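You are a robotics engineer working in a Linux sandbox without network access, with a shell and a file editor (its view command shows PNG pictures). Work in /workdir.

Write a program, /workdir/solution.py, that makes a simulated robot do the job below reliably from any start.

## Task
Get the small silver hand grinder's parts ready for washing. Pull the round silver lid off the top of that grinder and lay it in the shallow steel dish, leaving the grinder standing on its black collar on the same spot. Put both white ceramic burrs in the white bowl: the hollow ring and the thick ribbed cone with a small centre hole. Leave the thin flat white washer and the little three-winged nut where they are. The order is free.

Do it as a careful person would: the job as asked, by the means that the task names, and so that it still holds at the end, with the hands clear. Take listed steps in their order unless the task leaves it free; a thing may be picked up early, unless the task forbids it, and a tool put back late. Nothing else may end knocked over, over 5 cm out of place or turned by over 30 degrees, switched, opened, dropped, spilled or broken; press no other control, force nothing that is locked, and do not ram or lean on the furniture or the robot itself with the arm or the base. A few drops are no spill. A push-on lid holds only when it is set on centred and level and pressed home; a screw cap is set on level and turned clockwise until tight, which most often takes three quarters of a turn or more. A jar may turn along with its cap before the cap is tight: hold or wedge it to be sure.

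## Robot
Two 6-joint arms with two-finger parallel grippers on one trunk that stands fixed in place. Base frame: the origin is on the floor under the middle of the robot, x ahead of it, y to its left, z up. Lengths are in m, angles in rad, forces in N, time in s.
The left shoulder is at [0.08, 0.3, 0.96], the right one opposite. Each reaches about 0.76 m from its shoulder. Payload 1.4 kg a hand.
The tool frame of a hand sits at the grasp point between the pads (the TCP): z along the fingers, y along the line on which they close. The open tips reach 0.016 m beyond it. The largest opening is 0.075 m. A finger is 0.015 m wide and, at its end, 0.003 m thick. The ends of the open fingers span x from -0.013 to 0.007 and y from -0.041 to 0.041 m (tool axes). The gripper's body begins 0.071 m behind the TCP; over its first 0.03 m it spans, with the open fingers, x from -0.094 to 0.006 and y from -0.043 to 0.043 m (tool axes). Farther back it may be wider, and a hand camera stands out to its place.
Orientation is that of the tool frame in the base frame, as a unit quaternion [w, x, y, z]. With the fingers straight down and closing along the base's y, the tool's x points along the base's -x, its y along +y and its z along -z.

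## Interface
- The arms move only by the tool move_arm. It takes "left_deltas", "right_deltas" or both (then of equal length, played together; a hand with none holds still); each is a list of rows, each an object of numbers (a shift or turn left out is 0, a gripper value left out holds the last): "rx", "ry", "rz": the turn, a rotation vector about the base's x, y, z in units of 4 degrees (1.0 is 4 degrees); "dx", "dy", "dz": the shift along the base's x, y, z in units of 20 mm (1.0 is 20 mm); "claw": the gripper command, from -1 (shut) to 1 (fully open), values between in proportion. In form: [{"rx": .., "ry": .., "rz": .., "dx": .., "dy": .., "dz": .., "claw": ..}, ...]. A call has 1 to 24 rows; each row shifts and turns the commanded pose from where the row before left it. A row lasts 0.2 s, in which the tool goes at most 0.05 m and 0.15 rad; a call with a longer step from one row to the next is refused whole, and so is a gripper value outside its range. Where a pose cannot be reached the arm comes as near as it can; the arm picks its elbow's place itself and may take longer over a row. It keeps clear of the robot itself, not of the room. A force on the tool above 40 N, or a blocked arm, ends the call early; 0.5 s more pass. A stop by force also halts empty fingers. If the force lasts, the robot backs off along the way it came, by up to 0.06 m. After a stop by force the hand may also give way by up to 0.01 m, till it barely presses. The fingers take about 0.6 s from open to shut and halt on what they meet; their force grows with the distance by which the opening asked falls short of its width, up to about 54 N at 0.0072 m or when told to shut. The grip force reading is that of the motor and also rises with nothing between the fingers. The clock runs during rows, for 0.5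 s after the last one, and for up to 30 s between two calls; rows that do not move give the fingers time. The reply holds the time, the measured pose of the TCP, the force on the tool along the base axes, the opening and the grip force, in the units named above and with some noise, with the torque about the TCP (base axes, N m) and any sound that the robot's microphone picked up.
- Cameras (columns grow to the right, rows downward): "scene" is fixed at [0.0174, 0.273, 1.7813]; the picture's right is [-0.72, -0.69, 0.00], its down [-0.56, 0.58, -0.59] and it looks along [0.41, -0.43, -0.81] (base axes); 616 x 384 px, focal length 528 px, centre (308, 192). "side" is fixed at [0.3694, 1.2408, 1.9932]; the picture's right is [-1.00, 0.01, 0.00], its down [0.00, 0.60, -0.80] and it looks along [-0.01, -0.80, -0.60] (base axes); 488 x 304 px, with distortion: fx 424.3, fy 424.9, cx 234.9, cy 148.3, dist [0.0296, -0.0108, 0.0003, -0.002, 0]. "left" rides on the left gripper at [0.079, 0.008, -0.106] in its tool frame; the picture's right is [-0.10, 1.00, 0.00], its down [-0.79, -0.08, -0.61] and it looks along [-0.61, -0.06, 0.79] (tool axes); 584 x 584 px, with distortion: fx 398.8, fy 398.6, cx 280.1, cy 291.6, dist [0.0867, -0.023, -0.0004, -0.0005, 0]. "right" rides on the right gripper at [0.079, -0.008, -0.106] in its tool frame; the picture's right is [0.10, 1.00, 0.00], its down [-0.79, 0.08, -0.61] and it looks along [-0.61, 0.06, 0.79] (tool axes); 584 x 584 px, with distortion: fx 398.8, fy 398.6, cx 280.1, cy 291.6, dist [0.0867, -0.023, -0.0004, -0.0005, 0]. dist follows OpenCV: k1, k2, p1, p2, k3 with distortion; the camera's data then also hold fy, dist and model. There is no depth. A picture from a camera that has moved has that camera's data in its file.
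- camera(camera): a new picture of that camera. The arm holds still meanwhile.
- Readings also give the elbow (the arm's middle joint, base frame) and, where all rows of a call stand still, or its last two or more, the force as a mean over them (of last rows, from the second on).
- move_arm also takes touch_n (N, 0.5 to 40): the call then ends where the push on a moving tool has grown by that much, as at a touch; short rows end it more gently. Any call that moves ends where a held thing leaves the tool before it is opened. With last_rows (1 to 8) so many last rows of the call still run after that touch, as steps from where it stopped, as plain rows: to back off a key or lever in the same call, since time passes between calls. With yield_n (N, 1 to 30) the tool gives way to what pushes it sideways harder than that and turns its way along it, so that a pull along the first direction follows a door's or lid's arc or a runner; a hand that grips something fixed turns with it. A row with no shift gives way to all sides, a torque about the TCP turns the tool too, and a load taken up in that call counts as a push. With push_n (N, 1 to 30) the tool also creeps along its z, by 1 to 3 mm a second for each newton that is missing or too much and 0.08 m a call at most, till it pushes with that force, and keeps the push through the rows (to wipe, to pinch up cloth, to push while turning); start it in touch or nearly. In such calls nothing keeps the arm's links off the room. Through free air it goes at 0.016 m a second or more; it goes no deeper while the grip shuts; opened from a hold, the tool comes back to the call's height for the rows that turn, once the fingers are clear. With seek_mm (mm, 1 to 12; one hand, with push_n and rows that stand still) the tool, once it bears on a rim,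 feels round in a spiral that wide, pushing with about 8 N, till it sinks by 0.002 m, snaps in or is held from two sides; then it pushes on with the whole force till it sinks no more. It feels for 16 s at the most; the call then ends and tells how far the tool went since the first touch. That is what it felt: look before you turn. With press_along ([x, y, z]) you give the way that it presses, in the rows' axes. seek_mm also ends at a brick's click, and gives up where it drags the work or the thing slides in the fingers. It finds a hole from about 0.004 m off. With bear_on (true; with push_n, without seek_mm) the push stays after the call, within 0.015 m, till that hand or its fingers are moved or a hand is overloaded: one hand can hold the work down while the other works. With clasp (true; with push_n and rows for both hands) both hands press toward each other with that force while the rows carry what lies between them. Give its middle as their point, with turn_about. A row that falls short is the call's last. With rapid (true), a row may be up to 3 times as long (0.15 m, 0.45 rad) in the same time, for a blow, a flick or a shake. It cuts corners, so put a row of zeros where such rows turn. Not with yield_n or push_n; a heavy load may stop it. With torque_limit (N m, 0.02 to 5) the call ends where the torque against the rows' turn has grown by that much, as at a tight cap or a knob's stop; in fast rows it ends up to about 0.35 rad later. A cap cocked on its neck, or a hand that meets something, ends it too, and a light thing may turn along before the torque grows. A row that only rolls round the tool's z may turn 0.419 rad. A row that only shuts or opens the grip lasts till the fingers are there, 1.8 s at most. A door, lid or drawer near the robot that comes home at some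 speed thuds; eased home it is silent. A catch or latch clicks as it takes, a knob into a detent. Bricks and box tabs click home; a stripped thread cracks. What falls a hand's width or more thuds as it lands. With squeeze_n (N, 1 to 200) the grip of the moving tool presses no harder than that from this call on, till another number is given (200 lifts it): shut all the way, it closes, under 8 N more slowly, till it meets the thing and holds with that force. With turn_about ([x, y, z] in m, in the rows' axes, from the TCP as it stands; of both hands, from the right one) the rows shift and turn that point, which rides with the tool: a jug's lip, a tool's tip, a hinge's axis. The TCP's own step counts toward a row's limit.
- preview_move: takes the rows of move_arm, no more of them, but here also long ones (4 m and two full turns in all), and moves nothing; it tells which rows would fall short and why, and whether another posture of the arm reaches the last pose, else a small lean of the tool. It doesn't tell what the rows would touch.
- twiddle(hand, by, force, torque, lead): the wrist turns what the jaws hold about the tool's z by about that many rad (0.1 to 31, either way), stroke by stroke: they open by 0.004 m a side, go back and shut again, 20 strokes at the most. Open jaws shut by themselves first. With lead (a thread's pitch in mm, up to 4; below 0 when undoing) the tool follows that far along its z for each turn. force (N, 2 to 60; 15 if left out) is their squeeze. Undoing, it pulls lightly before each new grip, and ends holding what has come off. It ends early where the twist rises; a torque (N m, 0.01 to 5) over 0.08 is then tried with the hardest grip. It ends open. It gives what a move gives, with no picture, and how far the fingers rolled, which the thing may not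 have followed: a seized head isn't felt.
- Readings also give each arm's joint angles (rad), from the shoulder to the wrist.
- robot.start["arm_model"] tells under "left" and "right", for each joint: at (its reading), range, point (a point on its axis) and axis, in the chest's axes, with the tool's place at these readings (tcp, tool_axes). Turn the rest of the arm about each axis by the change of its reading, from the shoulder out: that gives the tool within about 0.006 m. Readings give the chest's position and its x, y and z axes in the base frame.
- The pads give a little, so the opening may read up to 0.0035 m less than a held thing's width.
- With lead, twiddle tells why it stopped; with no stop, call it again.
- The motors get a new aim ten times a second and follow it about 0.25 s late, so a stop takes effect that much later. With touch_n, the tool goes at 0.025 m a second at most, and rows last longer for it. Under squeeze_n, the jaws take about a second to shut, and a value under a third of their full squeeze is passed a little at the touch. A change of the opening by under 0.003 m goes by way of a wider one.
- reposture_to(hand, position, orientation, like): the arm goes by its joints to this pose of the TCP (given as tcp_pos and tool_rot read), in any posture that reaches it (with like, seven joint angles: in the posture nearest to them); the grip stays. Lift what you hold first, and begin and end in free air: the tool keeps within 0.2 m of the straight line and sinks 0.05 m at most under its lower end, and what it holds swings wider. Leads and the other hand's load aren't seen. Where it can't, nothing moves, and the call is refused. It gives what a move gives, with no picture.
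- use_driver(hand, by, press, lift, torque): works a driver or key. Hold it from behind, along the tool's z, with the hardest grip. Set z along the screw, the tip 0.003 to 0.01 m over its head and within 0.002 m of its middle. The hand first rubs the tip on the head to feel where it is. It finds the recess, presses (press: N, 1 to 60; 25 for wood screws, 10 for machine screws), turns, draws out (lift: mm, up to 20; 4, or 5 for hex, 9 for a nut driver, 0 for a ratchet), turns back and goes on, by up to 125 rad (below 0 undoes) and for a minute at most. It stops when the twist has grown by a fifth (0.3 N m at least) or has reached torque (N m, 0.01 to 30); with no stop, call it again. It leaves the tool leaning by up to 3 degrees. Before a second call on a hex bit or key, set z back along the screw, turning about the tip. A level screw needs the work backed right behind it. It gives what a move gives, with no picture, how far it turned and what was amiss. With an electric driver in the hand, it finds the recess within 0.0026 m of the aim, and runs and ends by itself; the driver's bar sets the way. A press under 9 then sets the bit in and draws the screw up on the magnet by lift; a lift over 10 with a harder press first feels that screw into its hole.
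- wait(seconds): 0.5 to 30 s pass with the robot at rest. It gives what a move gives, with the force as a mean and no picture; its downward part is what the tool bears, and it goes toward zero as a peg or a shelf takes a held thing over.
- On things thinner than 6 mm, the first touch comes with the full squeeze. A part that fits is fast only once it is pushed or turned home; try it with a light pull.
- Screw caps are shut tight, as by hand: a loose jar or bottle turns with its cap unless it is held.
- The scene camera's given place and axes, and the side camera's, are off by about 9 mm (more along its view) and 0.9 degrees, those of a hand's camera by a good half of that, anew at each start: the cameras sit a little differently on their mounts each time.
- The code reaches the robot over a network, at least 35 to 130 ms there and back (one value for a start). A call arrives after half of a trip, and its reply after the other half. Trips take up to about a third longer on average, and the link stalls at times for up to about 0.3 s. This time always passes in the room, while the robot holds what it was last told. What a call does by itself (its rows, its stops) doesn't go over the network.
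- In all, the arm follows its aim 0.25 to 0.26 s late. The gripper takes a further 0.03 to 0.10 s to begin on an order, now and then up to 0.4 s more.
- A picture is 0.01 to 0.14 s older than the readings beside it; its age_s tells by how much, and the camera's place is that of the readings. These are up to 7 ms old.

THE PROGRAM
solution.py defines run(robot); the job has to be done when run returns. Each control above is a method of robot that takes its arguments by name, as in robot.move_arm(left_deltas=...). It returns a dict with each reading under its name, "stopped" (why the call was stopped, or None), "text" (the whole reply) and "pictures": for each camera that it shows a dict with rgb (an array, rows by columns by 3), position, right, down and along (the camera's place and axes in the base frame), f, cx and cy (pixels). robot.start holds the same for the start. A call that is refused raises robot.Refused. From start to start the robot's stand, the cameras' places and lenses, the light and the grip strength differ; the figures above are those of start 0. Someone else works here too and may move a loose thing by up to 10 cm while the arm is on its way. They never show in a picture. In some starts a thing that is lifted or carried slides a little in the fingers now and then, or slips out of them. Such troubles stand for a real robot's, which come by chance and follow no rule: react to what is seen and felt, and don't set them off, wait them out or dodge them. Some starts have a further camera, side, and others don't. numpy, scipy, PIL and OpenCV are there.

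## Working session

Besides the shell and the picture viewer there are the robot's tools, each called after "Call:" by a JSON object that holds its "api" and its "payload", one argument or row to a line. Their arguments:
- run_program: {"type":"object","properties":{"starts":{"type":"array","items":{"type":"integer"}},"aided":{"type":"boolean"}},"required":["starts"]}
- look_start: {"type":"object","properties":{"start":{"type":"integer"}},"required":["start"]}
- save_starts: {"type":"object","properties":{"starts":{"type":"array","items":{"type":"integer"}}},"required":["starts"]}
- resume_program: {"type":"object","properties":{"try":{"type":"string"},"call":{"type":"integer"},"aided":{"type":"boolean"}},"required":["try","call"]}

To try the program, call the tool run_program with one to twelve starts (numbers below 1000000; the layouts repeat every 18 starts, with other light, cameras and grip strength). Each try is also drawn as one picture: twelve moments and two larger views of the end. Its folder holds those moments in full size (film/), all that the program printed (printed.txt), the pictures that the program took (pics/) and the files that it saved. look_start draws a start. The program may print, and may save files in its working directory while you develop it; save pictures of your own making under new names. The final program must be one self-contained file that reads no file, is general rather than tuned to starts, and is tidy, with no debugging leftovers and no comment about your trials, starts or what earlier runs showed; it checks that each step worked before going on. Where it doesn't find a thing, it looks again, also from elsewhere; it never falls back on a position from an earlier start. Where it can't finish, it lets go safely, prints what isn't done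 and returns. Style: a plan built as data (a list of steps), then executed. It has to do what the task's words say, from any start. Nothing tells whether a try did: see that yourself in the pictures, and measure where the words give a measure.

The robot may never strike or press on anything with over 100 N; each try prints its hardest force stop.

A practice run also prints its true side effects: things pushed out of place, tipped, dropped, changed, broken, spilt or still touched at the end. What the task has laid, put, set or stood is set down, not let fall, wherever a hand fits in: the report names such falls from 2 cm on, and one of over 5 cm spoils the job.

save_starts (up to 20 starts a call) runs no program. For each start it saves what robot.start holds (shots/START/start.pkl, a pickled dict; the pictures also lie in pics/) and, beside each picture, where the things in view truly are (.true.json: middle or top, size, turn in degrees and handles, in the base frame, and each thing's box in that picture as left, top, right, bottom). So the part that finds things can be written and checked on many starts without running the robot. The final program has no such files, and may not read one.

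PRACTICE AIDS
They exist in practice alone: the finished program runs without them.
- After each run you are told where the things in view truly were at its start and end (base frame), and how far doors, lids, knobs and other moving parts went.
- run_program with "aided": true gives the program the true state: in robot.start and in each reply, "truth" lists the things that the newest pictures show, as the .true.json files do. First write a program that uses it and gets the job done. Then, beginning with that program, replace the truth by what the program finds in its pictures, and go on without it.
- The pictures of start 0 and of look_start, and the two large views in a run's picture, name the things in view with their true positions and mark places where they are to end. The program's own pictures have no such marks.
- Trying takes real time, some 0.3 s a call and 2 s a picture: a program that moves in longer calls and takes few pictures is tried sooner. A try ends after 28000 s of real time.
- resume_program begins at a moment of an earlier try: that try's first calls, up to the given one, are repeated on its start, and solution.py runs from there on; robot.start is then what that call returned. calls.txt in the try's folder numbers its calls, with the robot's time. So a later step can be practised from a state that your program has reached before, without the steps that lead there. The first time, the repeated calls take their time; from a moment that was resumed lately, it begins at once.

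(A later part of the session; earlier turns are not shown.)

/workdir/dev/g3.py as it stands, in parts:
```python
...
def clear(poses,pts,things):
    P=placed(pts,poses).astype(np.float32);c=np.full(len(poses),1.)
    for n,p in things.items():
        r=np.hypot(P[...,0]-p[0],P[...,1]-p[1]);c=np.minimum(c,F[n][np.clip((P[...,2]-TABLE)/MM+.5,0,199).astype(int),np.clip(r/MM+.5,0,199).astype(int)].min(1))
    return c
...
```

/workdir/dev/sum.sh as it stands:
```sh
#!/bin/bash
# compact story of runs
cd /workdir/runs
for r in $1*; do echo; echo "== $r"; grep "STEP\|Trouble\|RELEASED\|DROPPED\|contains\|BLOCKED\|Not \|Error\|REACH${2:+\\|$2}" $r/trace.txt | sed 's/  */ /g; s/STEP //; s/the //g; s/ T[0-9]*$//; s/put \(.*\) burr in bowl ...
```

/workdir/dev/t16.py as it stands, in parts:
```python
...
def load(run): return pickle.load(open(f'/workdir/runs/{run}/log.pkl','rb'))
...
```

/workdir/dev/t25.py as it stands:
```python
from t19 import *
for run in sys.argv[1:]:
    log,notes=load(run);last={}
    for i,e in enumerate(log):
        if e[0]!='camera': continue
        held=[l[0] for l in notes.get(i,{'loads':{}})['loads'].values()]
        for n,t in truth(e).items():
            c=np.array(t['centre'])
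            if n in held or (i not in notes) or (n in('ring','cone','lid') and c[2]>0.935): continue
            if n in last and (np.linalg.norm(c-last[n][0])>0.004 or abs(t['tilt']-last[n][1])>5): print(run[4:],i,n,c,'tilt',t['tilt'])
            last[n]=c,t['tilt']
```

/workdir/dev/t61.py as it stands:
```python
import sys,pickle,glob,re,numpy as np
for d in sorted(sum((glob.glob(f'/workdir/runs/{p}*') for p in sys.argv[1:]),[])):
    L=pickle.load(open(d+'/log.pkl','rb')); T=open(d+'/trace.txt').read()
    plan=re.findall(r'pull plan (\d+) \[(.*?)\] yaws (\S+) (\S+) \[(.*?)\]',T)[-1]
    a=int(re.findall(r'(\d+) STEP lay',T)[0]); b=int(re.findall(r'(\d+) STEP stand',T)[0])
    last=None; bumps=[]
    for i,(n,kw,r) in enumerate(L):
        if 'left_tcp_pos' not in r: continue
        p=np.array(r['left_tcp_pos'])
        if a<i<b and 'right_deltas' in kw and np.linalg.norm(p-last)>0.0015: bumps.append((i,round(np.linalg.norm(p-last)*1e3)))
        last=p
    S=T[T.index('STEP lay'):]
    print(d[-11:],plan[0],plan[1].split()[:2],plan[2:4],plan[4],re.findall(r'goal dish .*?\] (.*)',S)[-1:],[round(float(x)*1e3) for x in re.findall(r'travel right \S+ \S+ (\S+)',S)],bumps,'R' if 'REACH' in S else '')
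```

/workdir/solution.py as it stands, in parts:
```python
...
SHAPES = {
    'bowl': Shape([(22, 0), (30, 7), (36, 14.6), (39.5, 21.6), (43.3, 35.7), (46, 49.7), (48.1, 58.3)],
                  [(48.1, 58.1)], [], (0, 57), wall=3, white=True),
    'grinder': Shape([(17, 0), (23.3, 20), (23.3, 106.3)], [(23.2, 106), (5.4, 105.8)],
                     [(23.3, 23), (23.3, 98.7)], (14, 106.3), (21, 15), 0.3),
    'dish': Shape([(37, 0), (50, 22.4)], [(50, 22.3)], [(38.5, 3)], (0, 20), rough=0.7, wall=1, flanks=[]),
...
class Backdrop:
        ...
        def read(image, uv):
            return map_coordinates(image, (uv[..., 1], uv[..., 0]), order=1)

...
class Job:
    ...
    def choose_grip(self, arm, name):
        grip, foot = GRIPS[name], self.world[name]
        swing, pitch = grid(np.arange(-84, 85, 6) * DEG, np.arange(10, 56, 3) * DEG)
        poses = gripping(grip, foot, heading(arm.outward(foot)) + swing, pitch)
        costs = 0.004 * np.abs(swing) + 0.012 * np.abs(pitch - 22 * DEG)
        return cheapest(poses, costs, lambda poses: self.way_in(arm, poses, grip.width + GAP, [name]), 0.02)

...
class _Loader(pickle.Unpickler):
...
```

```bash
cd /workdir/dev; cat > s2.sh <<'E'
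#!/bin/bash
cd /workdir/dev
./sum.sh $1 "$2" 62 | sed 's/ *[0-9]* find things|//; s/[0-9]* contains [a-z]*| *//g; s/bring grinder back/back/; s/stand grinder on its spot/stand/; s/lay lid in dish/lay/; s/hold grinder/hold/g; s/pull lid off/pull/g' | tr '\n' ' ' | sed 's/== /\n/g'; echo
cd ../runs; for r in $1*; do grep " look " $r/trace.txt | grep -o "\(^ *[0-9]* look .\)\|\(cup\|bowl\|dish\|grin\) [0-9./*]* ([-0-9 ]*)" | awk -v r=$r '{gsub(/[()]/,"")} $2=="look"{c=$1;next} {if ($3*$3+$4*$4>400) s=s" "c":"$1" "$2"("$3","$4")"} END{if(s) print r, substr(s,1,150)}'; done
E
chmod +x s2.sh; ./s2.sh 041; python3 t61.py 041 | tr -d "'"; python3 t25.py 041_start56 041_start45 041_start60; sed -n '/STEP put the cone/,/STEP hold/p' ../runs/041_start56/trace.txt | cut -c1-150 | tail -22
```

```text
 
041_start45  14 RING| 34 CONE| 53 hold| 66 pull|123 lay|132 back|150 stand|157 RELEASED 0 [ 1.2 -0.4 -0.1 -0.1 -0. 0.3] jump [-0.4 -0.4 0| 
041_start46  14 RING| 38 CONE| 64 hold| 75 pull|122 lay|131 back|148 stand|155 RELEASED 0 [ 0.5 -0.9 0.1 -0.1 -0.2 -0.3] jump [ 2. 0. -0.| 
041_start52  14 RING| 41 CONE| 68 hold| 79 pull|131 lay|140 back|157 stand|170 RELEASED 0 [ 0.6 1.4 -0.1 0.1 -0.1 0.1] jump [ 1.1 -0.4 1.| 
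041_start56  14 RING| 42 CONE| 74 hold| 85 pull|134 lay|143 back|163 stand|175 RELEASED 0 [-1.4 0.2 0.1 -0.1 -0.2 0.1] jump [ 0.7 0. -0.5| 
041_start57  14 RING| 33 CONE| 60 hold| 69 pull|110 lay|119 back|129 stand|136 RELEASED 0 [ 0.1 1.1 0.1 0.2 -0.3 0.5] jump [-0.7 -0.9 1.1| 
041_start60  14 RING| 34 CONE| 53 hold| 68 pull|104 lay|113 back|121 stand|148 RELEASED 1 [ 0.5 -1.2 0.1 -0.3 -0.3 -0.3] jump [-0.9 -1.4 | 
041_start45 89 [0.447, -0.089] (-10, -90) 85. 55. [yaw 13 pitch 54] [39, 39, 72] [] 
041_start46 82 [0.41, -0.08] (-10, -90) 80. 55. [yaw 14 pitch 54] [39, 39, 76] [] 
041_start52 73 [0.409, -0.089] (-10, -85) 90. 55. [yaw 14 pitch 54] [39, 40, 79] [] 
041_start56 75 [0.408, -0.088] (-10, -85) 85. 55. [yaw 14 pitch 54] [39, 38, 79] [] 
041_start57 56 [0.51, -0.098] (-75, -95) 80. 55. [yaw 15 pitch 54] [39, 41, 72] [] 
041_start60 56 [0.482, -0.099] (-75, -100) 80. 55. [yaw 15 pitch 54] [39, 36, 52] [] 
start56 42 ring [0.478 0.03  0.914] tilt 0
start56 74 cone [0.479 0.034 0.92 ] tilt 53
start56 74 bowl [0.479 0.034 0.929] tilt 0
start56 74 ring [0.475 0.035 0.914] tilt 0
start45 34 ring [0.535 0.029 0.914] tilt 0
start45 53 cone [0.531 0.029 0.915] tilt 0
start60 34 ring [0.43  0.03  0.914] tilt 0
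start60 53 cone [0.429 0.031 0.915] tilt 4
 56   settle 6 [0.5 0.3 0.9]
 57   grasp cone 0.0266
 58    move l 1.1 0.0 -2.8 0.0 0.0 0.0 F [ 4.5 -1.5  0.7] w 0.0266
 59    move l -1.6 0.4 -7.0 0.8 0.8 0.2 F [ 5.9 -2.7  0.5] w 0.0266
 59   goal bowl [0.481 0.031 0.942] yaw -33 pitch 34
 59    travel left 0.002 0.06 0.036
 60    move l -0.6 -1.2 3.3 -0.1 -0.1 -0.5 F [ 4.5 -1.9  0.9] w 0.0266
 61    slid cone 0.82 -0.0
 61 look l 0.1 -3.3 2.2 -0.3 -2.0 -3.8 | dish 0.82/0 (-3 1) wash 0.76/1 (-0 -0) bowl 0.71/0 (-1 2) cup 0.52/2 (-4 2) t41
 62    move l -0.5 -0.4 0.4 -0.3 0.0 0.2 F [-6.   4.4 -2.5] w 0.0266
 62   settle 0 [-0.2 -0.6  0.4]
 63    slid cone 0.89 0.4
 63 look l -0.8 -3.9 2.4 -0.1 -1.7 -3.9 | bowl 0.84/0 (-1 2) wash 0.70/1 (-5 3) dish 0.65/1 (-3 2) grin 0.40/0 (-2 2) t43
 64    move l 2.8 -1.6 3.3 -0.4 -0.3 -0.1 F [-5.1  2.2 -1.6] w 0.0266
 70   settle 6 [1.8 0.2 1.8]
 72    move l -2.8 2.8 -4.6 0.6 1.3 0.2 F [-0.9  1.5 -4. ] w 0.0456
 72    travel left 0.002 0.0 0.029
 73    move l 0.7 -0.1 3.7 -0.1 -0.8 0.2 F [-5.1  3.3 -1.6] w 0.0456
 74 look l -0.5 -5.4 2.0 -0.3 -1.3 -3.5 | wash 0.83/0 (-3 3) dish 0.76/0 (-2 2) grin 0.68/1 (-2 2) bowl 0.50/9 (-0 -2) t45
 74    contains cone
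 74    mark 0.39
 74 STEP hold the grinder T135
```

Call:
{"api": "run_program", "payload": {
  "starts": [58,59,61,62,63,64,65,66,67,68,69,70],
  "aided": true
}}

```text
start 58: the program ran to its end; ended at 302 s after 182 calls; force stops 0; side effects: none; picture: runs/042_start58/film.png
truly, at the start (base frame, m): small coffee grinder middle [0.63, -0.07, 0.961], turned 90.0 degrees; small grinder cone burr middle [0.64, 0.05, 0.908], turned 90.0 degrees; white cupping bowl middle [0.53, 0.03, 0.929], turned 90.0 degrees; small grinder ring burr middle [0.6, 0.13, 0.907], turned 90.0 degrees; small grinder catch cup middle [0.515, -0.296, 0.926], turned 90.0 degrees; steel parts dish middle [0.56, -0.19, 0.912], turned 90.0 degrees; dark roast jar middle [0.5, -0.64, 0.947], turned 90.0 degrees; coffee press middle [0.54, 0.63, 0.986], turned 110.0 degrees; dark roast jar lid middle [0.5, -0.64, 0.996], turned 90.0 degrees; small grinder lid middle [0.63, -0.07, 1.0], turned 90.0 degrees; plunger middle [0.549, 0.605, 1.023], turned 110.0 degrees
truly, at the end (base frame, m): small coffee grinder middle [0.631, -0.067, 0.961], turned 90.0 degrees; small grinder cone burr middle [0.528, 0.031, 0.915], turned 120.0 degrees; white cupping bowl middle [0.53, 0.03, 0.929], turned 90.0 degrees; small grinder ring burr middle [0.529, 0.031, 0.914], turned 79.0 degrees; small grinder catch cup middle [0.515, -0.296, 0.926], turned 90.0 degrees; small grinder lid middle [0.561, -0.189, 0.913], turned -63.0 degrees; steel parts dish middle [0.56, -0.19, 0.912], turned 90.0 degrees; plunger middle [0.549, 0.605, 1.023], turned 110.0 degrees
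truly, parts that move: small grinder crank knob turns from 0 (shut) to 360 (open) degrees: -0 at the start, -0 to -0 on the way, -0 at the end; small grinder shaft turns from 0 (shut) to 360 (open) degrees: -0 at the start, -0 to 0.3 on the way, 0.3 at the end; tall grinder crank knob turns from 0 (shut) to 360 (open) degrees: 0 at the start, 0 to 0 on the way, 0 at the end

start 59: the program ran to its end; ended at 283 s after 167 calls; force stops 0; side effects: none; picture: runs/042_start59/film.png
truly, at the start (base frame, m): small coffee grinder middle [0.58, -0.07, 0.961], turned 90.0 degrees; small grinder cone burr middle [0.59, 0.05, 0.908], turned 90.0 degrees; white cupping bowl middle [0.48, 0.03, 0.929], turned 90.0 degrees; small grinder ring burr middle [0.55, 0.13, 0.907], turned 90.0 degrees; small grinder catch cup middle [0.465, -0.296, 0.926], turned 90.0 degrees; steel parts dish middle [0.51, -0.19, 0.912], turned 90.0 degrees; dark roast jar middle [0.45, -0.64, 0.947], turned 90.0 degrees; small grinder lid middle [0.58, -0.07, 1.0], turned 90.0 degrees; coffee press middle [0.49, 0.63, 0.986], turned 110.0 degrees; dark roast jar lid middle [0.45, -0.64, 0.996], turned 90.0 degrees; plunger middle [0.499, 0.605, 1.023], turned 110.0 degrees
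truly, at the end (base frame, m): small coffee grinder middle [0.581, -0.071, 0.961], turned 88.0 degrees; small grinder cone burr middle [0.478, 0.03, 0.92], turned 106.0 degrees; white cupping bowl middle [0.48, 0.03, 0.929], turned 89.0 degrees; small grinder ring burr middle [0.475, 0.032, 0.914], turned 78.0 degrees; small grinder catch cup middle [0.465, -0.296, 0.926], turned 90.0 degrees; small grinder lid middle [0.512, -0.189, 0.913], turned -50.0 degrees; steel parts dish middle [0.51, -0.19, 0.912], turned 90.0 degrees; plunger middle [0.499, 0.605, 1.023], turned 110.0 degrees; dark roast jar lid middle [0.45, -0.64, 0.996], turned 90.0 degrees; coffee press middle [0.49, 0.63, 0.986], turned 110.0 degrees
truly, parts that move: small grinder crank knob turns from 0 (shut) to 360 (open) degrees: -0 at the start, -0 to -0 on the way, -0 at the end; small grinder shaft turns from 0 (shut) to 360 (open) degrees: -0 at the start, -0.2 to -0 on the way, -0 at the end; tall grinder crank knob turns from 0 (shut) to 360 (open) degrees: 0 at the start, 0 to 0 on the way, 0 at the end

start 61: the program ran to its end; ended at 307 s after 189 calls; force stops 0; side effects: none; picture: runs/042_start61/film.png
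truly, at the start (base frame, m): small coffee grinder middle [0.63, -0.07, 0.961], turned 90.0 degrees; small grinder cone burr middle [0.64, 0.05, 0.908], turned 90.0 degrees; white cupping bowl middle [0.53, 0.03, 0.929], turned 90.0 degrees; small grinder ring burr middle [0.6, 0.13, 0.907], turned 90.0 degrees; small grinder catch cup middle [0.515, -0.296, 0.926], turned 90.0 degrees; steel parts dish middle [0.56, -0.19, 0.912], turned 90.0 degrees; dark roast jar middle [0.5, -0.64, 0.947], turned 90.0 degrees; coffee press middle [0.54, 0.63, 0.986], turned 110.0 degrees; dark roast jar lid middle [0.5, -0.64, 0.996], turned 90.0 degrees; small grinder lid middle [0.63, -0.07, 1.0], turned 90.0 degrees; plunger middle [0.549, 0.605, 1.023], turned 110.0 degrees
truly, at the end (base frame, m): small coffee grinder middle [0.629, -0.068, 0.961], turned 90.0 degrees; small grinder cone burr middle [0.534, 0.026, 0.915], turned 129.0 degrees; white cupping bowl middle [0.53, 0.03, 0.929], turned 90.0 degrees; small grinder ring burr middle [0.534, 0.026, 0.914], turned 78.0 degrees; small grinder catch cup middle [0.515, -0.296, 0.926], turned 90.0 degrees; small grinder lid middle [0.562, -0.189, 0.913], turned -56.0 degrees; steel parts dish middle [0.56, -0.19, 0.912], turned 90.0 degrees; plunger middle [0.549, 0.605, 1.023], turned 110.0 degrees; dark roast jar lid middle [0.5, -0.64, 0.996], turned 90.0 degrees
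truly, parts that move: small grinder crank knob turns from 0 (shut) to 360 (open) degrees: -0 at the start, -0 to -0 on the way, -0 at the end; small grinder shaft turns from 0 (shut) to 360 (open) degrees: -0 at the start, -0.1 to -0 on the way, -0.1 at the end; tall grinder crank knob turns from 0 (shut) to 360 (open) degrees: 0 at the start, 0 to 0 on the way, 0 at the end

start 62: the program ran to its end; ended at 328 s after 185 calls; force stops 0; side effects: none; picture: runs/042_start62/film.png
truly, at the start (base frame, m): small coffee grinder middle [0.58, -0.07, 0.961], turned 90.0 degrees; small grinder cone burr middle [0.59, 0.05, 0.908], turned 90.0 degrees; white cupping bowl middle [0.48, 0.03, 0.929], turned 90.0 degrees; small grinder ring burr middle [0.55, 0.13, 0.907], turned 90.0 degrees; small grinder catch cup middle [0.465, -0.296, 0.926], turned 90.0 degrees; steel parts dish middle [0.51, -0.19, 0.912], turned 90.0 degrees; small grinder lid middle [0.58, -0.07, 1.0], turned 90.0 degrees; coffee press middle [0.49, 0.63, 0.986], turned 110.0 degrees; dark roast jar lid middle [0.45, -0.64, 0.996], turned 90.0 degrees; plunger middle [0.499, 0.605, 1.023], turned 110.0 degrees
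truly, at the end (base frame, m): small coffee grinder middle [0.58, -0.069, 0.961], turned 91.0 degrees; small grinder cone burr middle [0.575, -0.005, 0.908], turned 98.0 degrees; white cupping bowl middle [0.48, 0.03, 0.929], turned 90.0 degrees; small grinder ring burr middle [0.479, 0.031, 0.914], turned -146.0 degrees; small grinder catch cup middle [0.465, -0.296, 0.926], turned 90.0 degrees; small grinder lid middle [0.512, -0.191, 0.913], turned -55.0 degrees; steel parts dish middle [0.51, -0.19, 0.912], turned 90.0 degrees; plunger middle [0.499, 0.605, 1.023], turned 110.0 degrees; coffee press middle [0.49, 0.63, 0.986], turned 110.0 degrees; dark roast jar lid middle [0.45, -0.64, 0.996], turned 90.0 degrees
truly, parts that move: small grinder crank knob turns from 0 (shut) to 360 (open) degrees: -0 at the start, -0 to -0 on the way, -0 at the end; small grinder shaft turns from 0 (shut) to 360 (open) degrees: -0 at the start, -0.2 to 0.1 on the way, -0.2 at the end; tall grinder crank knob turns from 0 (shut) to 360 (open) degrees: 0 at the start, 0 to 0 on the way, 0 at the end

start 63: the program ran to its end; ended at 295 s after 180 calls; force stops 0; side effects: none; picture: runs/042_start63/film.png
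truly, at the start (base frame, m): small coffee grinder middle [0.63, -0.07, 0.961], turned 90.0 degrees; small grinder cone burr middle [0.64, 0.05, 0.908], turned 90.0 degrees; white cupping bowl middle [0.53, 0.03, 0.929], turned 90.0 degrees; small grinder ring burr middle [0.6, 0.13, 0.907], turned 90.0 degrees; small grinder catch cup middle [0.515, -0.296, 0.926], turned 90.0 degrees; steel parts dish middle [0.56, -0.19, 0.912], turned 90.0 degrees; coffee press middle [0.54, 0.63, 0.986], turned 110.0 degrees; small grinder lid middle [0.63, -0.07, 1.0], turned 90.0 degrees; plunger middle [0.549, 0.605, 1.023], turned 110.0 degrees
truly, at the end (base frame, m): small coffee grinder middle [0.63, -0.07, 0.961], turned 90.0 degrees; small grinder cone burr middle [0.528, 0.029, 0.915], turned 79.0 degrees; white cupping bowl middle [0.527, 0.031, 0.929], turned 92.0 degrees; small grinder ring burr middle [0.528, 0.029, 0.914], turned 79.0 degrees; small grinder catch cup middle [0.515, -0.296, 0.926], turned 90.0 degrees; small grinder lid middle [0.563, -0.189, 0.913], turned -61.0 degrees; steel parts dish middle [0.56, -0.19, 0.912], turned 90.0 degrees; plunger middle [0.549, 0.605, 1.023], turned 110.0 degrees
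truly, parts that move: small grinder crank knob turns from 0 (shut) to 360 (open) degrees: -0 at the start, -0 to -0 on the way, -0 at the end; small grinder shaft turns from 0 (shut) to 360 (open) degrees: -0 at the start, -0.2 to 0.1 on the way, -0.2 at the end

start 64: the program ran to its end; ended at 284 s after 171 calls; force stops 0; side effects: none; picture: runs/042_start64/film.png
truly, at the start (base frame, m): small coffee grinder middle [0.58, -0.07, 0.961], turned 90.0 degrees; small grinder cone burr middle [0.59, 0.05, 0.908], turned 90.0 degrees; white cupping bowl middle [0.48, 0.03, 0.929], turned 90.0 degrees; small grinder ring burr middle [0.55, 0.13, 0.907], turned 90.0 degrees; small grinder catch cup middle [0.465, -0.296, 0.926], turned 90.0 degrees; steel parts dish middle [0.51, -0.19, 0.912], turned 90.0 degrees; small grinder shaft middle [0.58, -0.07, 0.945], turned to -0.0 degrees (shut 0.0, open 360.0); small grinder lid middle [0.58, -0.07, 1.0], turned 90.0 degrees; dark roast jar middle [0.45, -0.64, 0.947], turned 90.0 degrees; coffee press middle [0.49, 0.63, 0.986], turned 110.0 degrees; dark roast jar lid middle [0.45, -0.64, 0.996], turned 90.0 degrees; plunger middle [0.499, 0.605, 1.023], turned 110.0 degrees
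truly, at the end (base frame, m): small coffee grinder middle [0.58, -0.071, 0.961], turned 90.0 degrees; small grinder cone burr middle [0.482, 0.029, 0.915], turned 122.0 degrees; white cupping bowl middle [0.48, 0.03, 0.929], turned 90.0 degrees; small grinder ring burr middle [0.481, 0.029, 0.914], turned 78.0 degrees; small grinder catch cup middle [0.465, -0.296, 0.926], turned 90.0 degrees; small grinder lid middle [0.512, -0.191, 0.913], turned -56.0 degrees; steel parts dish middle [0.51, -0.19, 0.912], turned 90.0 degrees; plunger middle [0.499, 0.605, 1.023], turned 110.0 degrees; dark roast jar lid middle [0.45, -0.64, 0.996], turned 90.0 degrees; coffee press middle [0.49, 0.63, 0.986], turned 110.0 degrees
truly, parts that move: small grinder shaft turns from 0 (shut) to 360 (open) degrees: -0 at the start, -1.1 to -0 on the way, -1 at the end; small grinder crank knob turns from 0 (shut) to 360 (open) degrees: -0 at the start, -0 to -0 on the way, -0 at the end; tall grinder crank knob turns from 0 (shut) to 360 (open) degrees: 0 at the start, 0 to 0 on the way, 0 at the end

start 65: the program ran to its end; ended at 313 s after 191 calls; force stops 0; side effects: none; picture: runs/042_start65/film.png
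truly, at the start (base frame, m): small coffee grinder middle [0.63, -0.07, 0.961], turned 90.0 degrees; small grinder cone burr middle [0.64, 0.05, 0.908], turned 90.0 degrees; white cupping bowl middle [0.53, 0.03, 0.929], turned 90.0 degrees; small grinder ring burr middle [0.6, 0.13, 0.907], turned 90.0 degrees; small grinder catch cup middle [0.515, -0.296, 0.926], turned 90.0 degrees; steel parts dish middle [0.56, -0.19, 0.912], turned 90.0 degrees; dark roast jar middle [0.5, -0.64, 0.947], turned 90.0 degrees; coffee press middle [0.54, 0.63, 0.986], turned 110.0 degrees; dark roast jar lid middle [0.5, -0.64, 0.996], turned 90.0 degrees; small grinder lid middle [0.63, -0.07, 1.0], turned 90.0 degrees; plunger middle [0.549, 0.605, 1.023], turned 110.0 degrees
truly, at the end (base frame, m): small coffee grinder middle [0.629, -0.069, 0.961], turned 90.0 degrees; small grinder cone burr middle [0.531, 0.03, 0.915], turned 119.0 degrees; white cupping bowl middle [0.53, 0.03, 0.929], turned 90.0 degrees; small grinder ring burr middle [0.53, 0.03, 0.914], turned 78.0 degrees; small grinder catch cup middle [0.515, -0.296, 0.926], turned 90.0 degrees; steel parts dish middle [0.56, -0.19, 0.912], turned 90.0 degrees; small grinder lid middle [0.568, -0.187, 0.913], turned -58.0 degrees; plunger middle [0.549, 0.605, 1.023], turned 110.0 degrees
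truly, parts that move: small grinder crank knob turns from 0 (shut) to 360 (open) degrees: -0 at the start, -0 to -0 on the way, -0 at the end; small grinder shaft turns from 0 (shut) to 360 (open) degrees: -0 at the start, -0 to 0.1 on the way, 0.1 at the end; tall grinder crank knob turns from 0 (shut) to 360 (open) degrees: 0 at the start, 0 to 0 on the way, 0 at the end

start 66: the program ran to its end; ended at 272 s after 160 calls; force stops 0; side effects: none; picture: runs/042_start66/film.png
truly, at the start (base frame, m): small coffee grinder middle [0.58, -0.07, 0.961], turned 90.0 degrees; small grinder cone burr middle [0.59, 0.05, 0.908], turned 90.0 degrees; white cupping bowl middle [0.48, 0.03, 0.929], turned 90.0 degrees; small grinder ring burr middle [0.55, 0.13, 0.907], turned 90.0 degrees; small grinder catch cup middle [0.465, -0.296, 0.926], turned 90.0 degrees; steel parts dish middle [0.51, -0.19, 0.912], turned 90.0 degrees; dark roast jar middle [0.45, -0.64, 0.947], turned 90.0 degrees; small grinder lid middle [0.58, -0.07, 1.0], turned 90.0 degrees; coffee press middle [0.49, 0.63, 0.986], turned 110.0 degrees; dark roast jar lid middle [0.45, -0.64, 0.996], turned 90.0 degrees; plunger middle [0.499, 0.605, 1.023], turned 110.0 degrees
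truly, at the end (base frame, m): small coffee grinder middle [0.58, -0.072, 0.961], turned 89.0 degrees; small grinder cone burr middle [0.479, 0.03, 0.915], turned 123.0 degrees; white cupping bowl middle [0.48, 0.03, 0.929], turned 89.0 degrees; small grinder ring burr middle [0.479, 0.031, 0.914], turned 77.0 degrees; small grinder catch cup middle [0.465, -0.296, 0.926], turned 90.0 degrees; small grinder lid middle [0.513, -0.19, 0.913], turned -56.0 degrees; steel parts dish middle [0.51, -0.19, 0.912], turned 90.0 degrees; plunger middle [0.499, 0.605, 1.023], turned 110.0 degrees; coffee press middle [0.49, 0.63, 0.986], turned 110.0 degrees; dark roast jar lid middle [0.45, -0.64, 0.996], turned 90.0 degrees
truly, parts that move: small grinder crank knob turns from 0 (shut) to 360 (open) degrees: -0 at the start, -0 to -0 on the way, -0 at the end; small grinder shaft turns from 0 (shut) to 360 (open) degrees: -0 at the start, -0.1 to 0.2 on the way, -0.1 at the end; tall grinder crank knob turns from 0 (shut) to 360 (open) degrees: 0 at the start, 0 to 0 on the way, 0 at the end

start 67: the program ran to its end; ended at 308 s after 187 calls; force stops 0; side effects: none; picture: runs/042_start67/film.png
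truly, at the start (base frame, m): small coffee grinder middle [0.63, -0.07, 0.961], turned 90.0 degrees; small grinder cone burr middle [0.64, 0.05, 0.908], turned 90.0 degrees; white cupping bowl middle [0.53, 0.03, 0.929], turned 90.0 degrees; small grinder ring burr middle [0.6, 0.13, 0.907], turned 90.0 degrees; small grinder catch cup middle [0.515, -0.296, 0.926], turned 90.0 degrees; steel parts dish middle [0.56, -0.19, 0.912], turned 90.0 degrees; dark roast jar middle [0.5, -0.64, 0.947], turned 90.0 degrees; coffee press middle [0.54, 0.63, 0.986], turned 110.0 degrees; dark roast jar lid middle [0.5, -0.64, 0.996], turned 90.0 degrees; small grinder lid middle [0.63, -0.07, 1.0], turned 90.0 degrees; plunger middle [0.549, 0.605, 1.023], turned 110.0 degrees
truly, at the end (base frame, m): small coffee grinder middle [0.631, -0.069, 0.961], turned 90.0 degrees; small grinder cone burr middle [0.536, 0.026, 0.915], turned 123.0 degrees; white cupping bowl middle [0.53, 0.03, 0.929], turned 90.0 degrees; small grinder ring burr middle [0.535, 0.027, 0.914], turned 77.0 degrees; small grinder catch cup middle [0.515, -0.296, 0.926], turned 90.0 degrees; small grinder lid middle [0.562, -0.19, 0.913], turned -56.0 degrees; steel parts dish middle [0.56, -0.19, 0.912], turned 90.0 degrees; plunger middle [0.549, 0.605, 1.023], turned 110.0 degrees; dark roast jar lid middle [0.5, -0.64, 0.996], turned 90.0 degrees
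truly, parts that move: small grinder crank knob turns from 0 (shut) to 360 (open) degrees: -0 at the start, -0 to -0 on the way, -0 at the end; small grinder shaft turns from 0 (shut) to 360 (open) degrees: -0 at the start, -0.6 to -0 on the way, -0.6 at the end; tall grinder crank knob turns from 0 (shut) to 360 (open) degrees: 0 at the start, 0 to 0 on the way, 0 at the end

start 68: the program ran to its end; ended at 304 s after 190 calls; force stops 0; side effects: none; picture: runs/042_start68/film.png
truly, at the start (base frame, m): small coffee grinder middle [0.58, -0.07, 0.961], turned 90.0 degrees; small grinder cone burr middle [0.59, 0.05, 0.908], turned 90.0 degrees; white cupping bowl middle [0.48, 0.03, 0.929], turned 90.0 degrees; small grinder ring burr middle [0.55, 0.13, 0.907], turned 90.0 degrees; small grinder catch cup middle [0.465, -0.296, 0.926], turned 90.0 degrees; steel parts dish middle [0.51, -0.19, 0.912], turned 90.0 degrees; dark roast jar middle [0.45, -0.64, 0.947], turned 90.0 degrees; small grinder lid middle [0.58, -0.07, 1.0], turned 90.0 degrees; coffee press middle [0.49, 0.63, 0.986], turned 110.0 degrees; dark roast jar lid middle [0.45, -0.64, 0.996], turned 90.0 degrees; plunger middle [0.499, 0.605, 1.023], turned 110.0 degrees
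truly, at the end (base frame, m): small coffee grinder middle [0.579, -0.071, 0.961], turned 88.0 degrees; small grinder cone burr middle [0.48, 0.031, 0.919], turned 116.0 degrees; white cupping bowl middle [0.48, 0.03, 0.929], turned 90.0 degrees; small grinder ring burr middle [0.477, 0.032, 0.914], turned 77.0 degrees; small grinder catch cup middle [0.465, -0.296, 0.926], turned 90.0 degrees; small grinder lid middle [0.512, -0.19, 0.913], turned -62.0 degrees; steel parts dish middle [0.51, -0.19, 0.912], turned 90.0 degrees; plunger middle [0.499, 0.605, 1.023], turned 110.0 degrees; dark roast jar lid middle [0.45, -0.64, 0.996], turned 90.0 degrees; coffee press middle [0.49, 0.63, 0.986], turned 110.0 degrees
truly, parts that move: small grinder crank knob turns from 0 (shut) to 360 (open) degrees: -0 at the start, -0 to -0 on the way, -0 at the end; small grinder shaft turns from 0 (shut) to 360 (open) degrees: -0 at the start, -0.1 to -0 on the way, -0.1 at the end; tall grinder crank knob turns from 0 (shut) to 360 (open) degrees: 0 at the start, 0 to 0 on the way, 0 at the end

start 69: the program ran to its end; ended at 306 s after 191 calls; force stops 0; side effects: none; picture: runs/042_start69/film.png
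truly, at the start (base frame, m): small coffee grinder middle [0.63, -0.07, 0.961], turned 90.0 degrees; small grinder cone burr middle [0.64, 0.05, 0.908], turned 90.0 degrees; white cupping bowl middle [0.53, 0.03, 0.929], turned 90.0 degrees; small grinder ring burr middle [0.6, 0.13, 0.907], turned 90.0 degrees; small grinder catch cup middle [0.515, -0.296, 0.926], turned 90.0 degrees; steel parts dish middle [0.56, -0.19, 0.912], turned 90.0 degrees; dark roast jar middle [0.5, -0.64, 0.947], turned 90.0 degrees; coffee press middle [0.54, 0.63, 0.986], turned 110.0 degrees; dark roast jar lid middle [0.5, -0.64, 0.996], turned 90.0 degrees; small grinder lid middle [0.63, -0.07, 1.0], turned 90.0 degrees; plunger middle [0.549, 0.605, 1.023], turned 110.0 degrees
truly, at the end (base frame, m): small coffee grinder middle [0.629, -0.067, 0.961], turned 90.0 degrees; small grinder cone burr middle [0.531, 0.029, 0.915], turned 119.0 degrees; white cupping bowl middle [0.53, 0.03, 0.929], turned 89.0 degrees; small grinder ring burr middle [0.532, 0.029, 0.914], turned 69.0 degrees; small grinder catch cup middle [0.515, -0.296, 0.926], turned 90.0 degrees; small grinder lid middle [0.564, -0.19, 0.913], turned -58.0 degrees; steel parts dish middle [0.56, -0.19, 0.912], turned 90.0 degrees; plunger middle [0.549, 0.605, 1.023], turned 110.0 degrees
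truly, parts that move: small grinder crank knob turns from 0 (shut) to 360 (open) degrees: -0 at the start, -0 to -0 on the way, -0 at the end; small grinder shaft turns from 0 (shut) to 360 (open) degrees: -0 at the start, -0.3 to -0 on the way, -0.3 at the end; tall grinder crank knob turns from 0 (shut) to 360 (open) degrees: 0 at the start, 0 to 0 on the way, 0 at the end

start 70: the program ran to its end; ended at 290 s after 175 calls; force stops 0; side effects: none; picture: runs/042_start70/film.png
truly, at the start (base frame, m): small coffee grinder middle [0.58, -0.07, 0.961], turned 90.0 degrees; small grinder cone burr middle [0.59, 0.05, 0.908], turned 90.0 degrees; white cupping bowl middle [0.48, 0.03, 0.929], turned 90.0 degrees; small grinder ring burr middle [0.55, 0.13, 0.907], turned 90.0 degrees; small grinder catch cup middle [0.465, -0.296, 0.926], turned 90.0 degrees; steel parts dish middle [0.51, -0.19, 0.912], turned 90.0 degrees; dark roast jar middle [0.45, -0.64, 0.947], turned 90.0 degrees; coffee press middle [0.49, 0.63, 0.986], turned 110.0 degrees; small grinder lid middle [0.58, -0.07, 1.0], turned 90.0 degrees; dark roast jar lid middle [0.45, -0.64, 0.996], turned 90.0 degrees; plunger middle [0.499, 0.605, 1.023], turned 110.0 degrees
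truly, at the end (base frame, m): small coffee grinder middle [0.58, -0.07, 0.961], turned 88.0 degrees; small grinder cone burr middle [0.481, 0.029, 0.915], turned 119.0 degrees; white cupping bowl middle [0.48, 0.03, 0.929], turned 90.0 degrees; small grinder ring burr middle [0.479, 0.029, 0.914], turned 77.0 degrees; small grinder catch cup middle [0.465, -0.296, 0.926], turned 90.0 degrees; small grinder lid middle [0.51, -0.189, 0.913], turned -61.0 degrees; steel parts dish middle [0.51, -0.19, 0.912], turned 90.0 degrees; plunger middle [0.499, 0.605, 1.023], turned 110.0 degrees; dark roast jar lid middle [0.45, -0.64, 0.996], turned 90.0 degrees; coffee press middle [0.49, 0.63, 0.986], turned 110.0 degrees
truly, parts that move: small grinder crank knob turns from 0 (shut) to 360 (open) degrees: -0 at the start, -0 to -0 on the way, -0 at the end; small grinder shaft turns from 0 (shut) to 360 (open) degrees: -0 at the start, -0 to 0.3 on the way, 0.2 at the end; tall grinder crank knob turns from 0 (shut) to 360 (open) degrees: 0 at the start, 0 to 0 on the way, 0 at the end
```

```bash
cd /workdir/dev; ./s2.sh 042 mark | sed 's/RELEASED \([0-9]*\)[^|]*|/REL\1|/' | cut -c1-420; sed -n '/STEP put the cone/,/STEP hold/p' ../runs/042_start62/trace.txt | cut -c1-150 | grep -v "   move\|settle" | head -50
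```

```text
 
042_start58  14 RING| 42 mark 0.48| 42 CONE| 65 mark 1.26| 65 hold| 74 pull|133 lay|142 mark 1.7|142 back|164 stand|176 REL0| 
042_start59  14 RING| 33 mark 0.6| 33 CONE| 64 mark 0.48| 64 hold| 79 pull|127 lay|136 mark 1.73|136 back|155 stand|162 REL0| 
042_start61  14 RING| 42 mark 0.33| 42 CONE| 77 mark 0.99| 77 hold| 86 pull|144 lay|153 mark 1.75|153 back|173 stand|183 REL0| 
042_start62  14 RING| 32 Trouble: left arm was stopped ( 5 (left hand): held thing | 33 Trouble: ring has slipped from left hand.| 37 RING| 63 mark 0.4| 63 CONE| 72 Trouble: left hand cannot get at cone.| 76 CONE| 76 Trouble: right hand cannot get at cone.| 77 hold| 94 pull|144 lay|153 mark 1.84|153 back|169 stand|176 REL0|181 CONE|181 Trouble: right hand cannot get at cone.|182 CONE|182 Trouble: right hand cannot ge
042_start63  14 RING| 38 mark 0.53| 38 CONE| 67 mark 1.38| 67 hold| 84 pull|131 lay|140 mark 1.58|140 back|163 stand|175 REL0| 
042_start64  14 RING| 40 mark 0.5| 40 CONE| 68 mark 1.18| 68 hold| 79 pull|130 lay|139 mark 1.77|139 back|159 stand|166 REL0| 
042_start65  14 RING| 44 mark 0.4| 44 CONE| 73 mark 1.17| 73 hold| 85 pull|141 lay|150 mark 1.78|150 back|178 stand|186 REL0| 
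042_start66  14 RING| 37 mark 0.35| 37 CONE| 62 mark 1.18| 62 hold| 73 pull|116 lay|128 mark 1.76|128 back|148 stand|155 REL0| 
042_start67  14 RING| 50 mark 0.24| 50 CONE| 78 mark 1.02| 78 hold| 88 pull|141 lay|150 mark 1.6|150 back|171 stand|181 REL0| 
042_start68  14 RING| 40 mark 0.53| 40 CONE| 69 mark 2.05| 69 hold| 81 pull|139 lay|148 mark 1.39|148 back|178 stand|185 REL0| 
042_start69  14 RING| 43 mark 0.19| 43 CONE| 70 mark 1.08| 70 hold| 83 pull|141 lay|150 mark 1.67|150 back|175 stand|186 REL1| 
042_start70  14 RING| 35 mark 0.5| 35 CONE| 59 mark 1.25| 59 hold| 70 pull|129 lay|138 mark 1.71|138 back|161 stand|170 REL0| 
 63 STEP put the cone burr in the bowl T123
 63   goal cone [0.587 0.054 0.919] yaw -67 pitch 46
 63    travel left 0.002 0.06 0.037
 66 look l -1.3 -7.3 4.3 -0.2 -2.8 -0.6 | cone 0.93/1 (-2 -0) wash 0.72/1 (-5 2) grin 0.69/1 (-2 0) bowl 0.66/3 (-1 0) cup 0.51/5 (-3 1) t45
 71 look l -2.6 -6.3 5.0 0.2 -2.7 -0.5 | wash 0.72/1 (-6 5) cone 0.73/2* (-2 3) bowl 0.55/1 (-1 0) grin 0.45/1 (-2 1) t47
 72 Trouble: the left hand cannot get at the cone.
 73    travel left 0.002 0.0 0.036
 76 look l -4.0 -3.5 7.8 0.1 -2.9 -0.6 | bowl 0.76/0 (-1 0) dish 0.72/1 (-1 0) cup 0.71/1 (-2 2) wash 0.61/1 grin 0.40/1 (-1 1) t49
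 76 STEP put the cone burr in the bowl T147
 76 Trouble: the right hand cannot get at the cone.
 77 STEP hold the grinder T152
181 STEP put the cone burr in the bowl T315
181 Trouble: the right hand cannot get at the cone.
182 STEP put the cone burr in the bowl T320
182 Trouble: the right hand cannot get at the cone.
183 STEP put the cone burr in the bowl T323
183 Trouble: the right hand cannot get at the cone.
184 STEP put the cone burr in the bowl T325
184 Trouble: the right hand cannot get at the cone.
185 Not done: put the cone burr in the bowl.
```

```bash
cd /workdir/dev; cat > ld.py <<'E'
import sys,types,pickle
src=open('/workdir/solution.py').read()
M=types.ModuleType('sol'); sys.modules['sol']=M
exec(compile(src,'solution.py','exec'),M.__dict__)
class Dummy:
    def __getattr__(self,k): return lambda *a,**k: None
M.LOG=Dummy(); M.print=lambda *a,**k: None
def snap(run,call):
    return M._Loader(open(f'/workdir/runs/{run}/snap_{call}.pkl','rb')).load()[0]
E
cat > t62.py <<'E'
import pickle,glob,numpy as np
for d in sorted(glob.glob('/workdir/runs/0*')):
    try: L=pickle.load(open(d+'/log.pkl','rb'))
    except Exception: continue
    last={}
    for i,(n,kw,r) in enumerate(L):
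        T={t['name']:t for t in r.get('truth',[]) if 'centre' in t}
        for k,t in T.items():
            if k in last and last[k][0]==i-1 and 'knob' not in k:
                p,q=np.array(last[k][1]),np.array(t['centre'])
                if np.linalg.norm(p-q)>0.015 and abs(p[2]-q[2])<0.0005 and q[2]<0.93 and r.get('left_gripper_width',0)>0.0405 and abs(np.array(r['left_tcp_pos'])[2])<1.2:
                    print(d[-11:],i,k[-9:],p[:2],q[:2],round(np.linalg.norm(p-q),3))
            last[k]=i,t['centre']
E
python3 t62.py | awk '{k=substr($1,4)$3; if(!(k in s)){s[k]=1; print}}'; cat > t63.py <<'E'
from ld import *
import numpy as np, time
job=snap('042_start62',76)
W=job.world
name=sys.argv[1]; dx=float(sys.argv[2])
base={'grinder':(0.63,-0.07),'cone':(0.64,0.05),'ring':(0.60,0.13),'bowl':(0.53,0.03),'dish':(0.56,-0.19),'cup':(0.515,-0.296),'washer':(0.775,0.008)}
for k,v in base.items(): W.x[W.slots[k]]=(v[0]+dx,v[1],0.9)
if name=='ring': job.inside.clear()
p0=W[name].copy(); t=time.time()
for ix in range(5,-6,-1):
    row=''
    for iy in range(5,-6,-1):
        p=p0+[ix*.02,iy*.02,0]
        gap=min(np.linalg.norm(p-W[k])-M.SHAPES[k].radius-M.SHAPES[name].radius for k in base if k!=name and k not in job.inside)
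        if np.hypot(ix,iy)>5.1: row+='    '; continue
        if gap<0.01: row+='   #'; continue
        W.x[W.slots[name]]=p
        m=max(job.choose_grip(a,name)[1] for a in job.arms)
        row+='%4d'%(m*1e3) if np.isfinite(m) else '  --'
    print('%.2f'%p[0],row,flush=True)
print(round(time.time()-t))
E
(python3 t63.py cone -0.05 > o1.txt & python3 t63.py cone 0 > o2.txt; wait); paste o1.txt o2.txt
```

```text
0.69                   --  --  --                	0.74                   --  --  --                
0.67            6   6   4   0   0  --  --        	0.72           --  --  --  --  --  --  --        
0.65       15  12  12  12   6   6   0   0  --    	0.70        0  -2  --  --  --  --  --  --  --    
0.63       16  16  15  15  12  11   5   4  --    	0.68        6   6   0   0  -2  --  --  --  --    
0.61   17  16  16  16  16  14   9   6   0  --   #	0.66   12  12  12   8   5   3  -1  -1  --  --   #
0.59   18  18  17  17  14   9   5   1  -4   #   #	0.64   16  15  15  11   5   0  --  --  --   #   #
0.57   19  18  18  15   8   1  -1   0  --   #   #	0.62   16  16  15  12   3  -6  --  --  --   #   #
0.55       19  17   7  -5  --   #  --  --  --    	0.60       17  15   4  -7  --   #  --  --  --    
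0.53       20  12   1   #   #   #   #   #  --    	0.58       18  10  -3   #   #   #   #   #  --    
0.51           11   #   #   #   #   #   #        	0.56            8   #   #   #   #   #   #        
0.49                    #   #   #                	0.54                    #   #   #                
15	14Traceback (most recent call last):
  File "/workdir/dev/t62.py", line 6, in <module>
    for i,(n,kw,r) in enumerate(L):
          ^^^^^^^^
ValueError: too many values to unpack (expected 3)
```

```bash
cd /workdir/dev; sed -i 's/for i,(n,kw,r) in enumerate(L):/for i,e in enumerate(L):\n        r=next((x for x in reversed(e) if isinstance(x,dict)),{})/' t62.py; python3 t62.py | awk '{k=substr($1,4)$3; if(!(k in s)){s[k]=1; print}}'; ls -d ../runs/0* | sed 's/.*start//' | sort -nu | wc -l; (python3 t63.py ring -0.05 > o1.txt & python3 t63.py ring 0 > o2.txt; wait); paste o1.txt o2.txt
```

```text
/004_start1 16 ping bowl [0.53 0.03] [ 0.546 -0.025] 0.057
/008_start2 57 cone burr [0.482 0.03 ] [0.474 0.046] 0.018
/008_start2 57 ping bowl [0.48 0.03] [0.471 0.047] 0.019
/008_start2 57 ring burr [0.481 0.031] [0.473 0.047] 0.018
/022_start1 194 arts dish [ 0.561 -0.19 ] [ 0.511 -0.199] 0.051
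022_start14 20 ring burr [0.55 0.13] [0.623 0.092] 0.082
027_start24 18 ring burr [0.5  0.13] [0.454 0.151] 0.051
027_start25 18 ring burr [0.6  0.13] [0.682 0.08 ] 0.096
028_start26 18 ring burr [0.55 0.13] [0.619 0.112] 0.071
028_start28 18 ring burr [0.55 0.13] [0.468 0.122] 0.082
028_start29 18 ring burr [0.6  0.13] [0.661 0.153] 0.065
028_start30 18 ring burr [0.55 0.13] [0.512 0.092] 0.054
028_start31 18 ring burr [0.6  0.13] [0.667 0.148] 0.069
028_start36 22 ring burr [0.5  0.13] [0.457 0.094] 0.056
030_start33 42 cone burr [0.64 0.05] [0.612 0.14 ] 0.094
030_start33 139 arts dish [ 0.56 -0.19] [ 0.574 -0.184] 0.015
030_start40 18 ring burr [0.6  0.13] [0.648 0.107] 0.053
039_start33 18 ring burr [0.6  0.13] [0.678 0.102] 0.083
039_start36 47 cone burr [0.54 0.05] [ 0.604 -0.017] 0.093
040_start52 18 ring burr [0.55 0.13] [0.49  0.145] 0.062
040_start53 18 ring burr [0.55 0.13] [0.482 0.123] 0.068
041_start46 43 cone burr [0.59 0.05] [ 0.592 -0.011] 0.061
042_start62 67 cone burr [0.59 0.05] [ 0.575 -0.005] 0.057
042_start69 18 ring burr [0.6  0.13] [0.649 0.164] 0.06
71
0.65                   15  15  12                	0.70                    0   0  -2                
0.63           16  16  16  16  16   7   4        	0.68           12  10   6   6   6   0  -1        
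0.61       18  17  17  17  16  16  -1   #   #    	0.66       15  15  15  12  12  12  -3   #   #    
0.59       18  18  18  18  18  15   #   #   #    	0.64       16  16  16  16  15  12   #   #   #    
0.57   20  19  19  19  19  18  17  13   #   #   #	0.62   17  17  17  16  16  16  14   9   #   #   #
0.55   20  20  20  20  20  19  13   3  -8   #   #	0.60   18  18  18  18  17  17  13   0  --   #   #
0.53   20  20  20  20  20  19  11   0   #   #   #	0.58   19  19  19  18  18  17   8  -3   #   #   #
0.51       20  20  20  20  14  11   #   #   #    	0.56       20  20  20  19  14   8   #   #   #    
0.49       20  20  20  20  15  12   #   #   #    	0.54       20  20  20  20  15  12   #   #   #    
0.47           20  20  20  16  13   #   #        	0.52           20  20  20  16  13   #   #        
0.45                   20  18  15                	0.50                   20  17  15                
20	16
```

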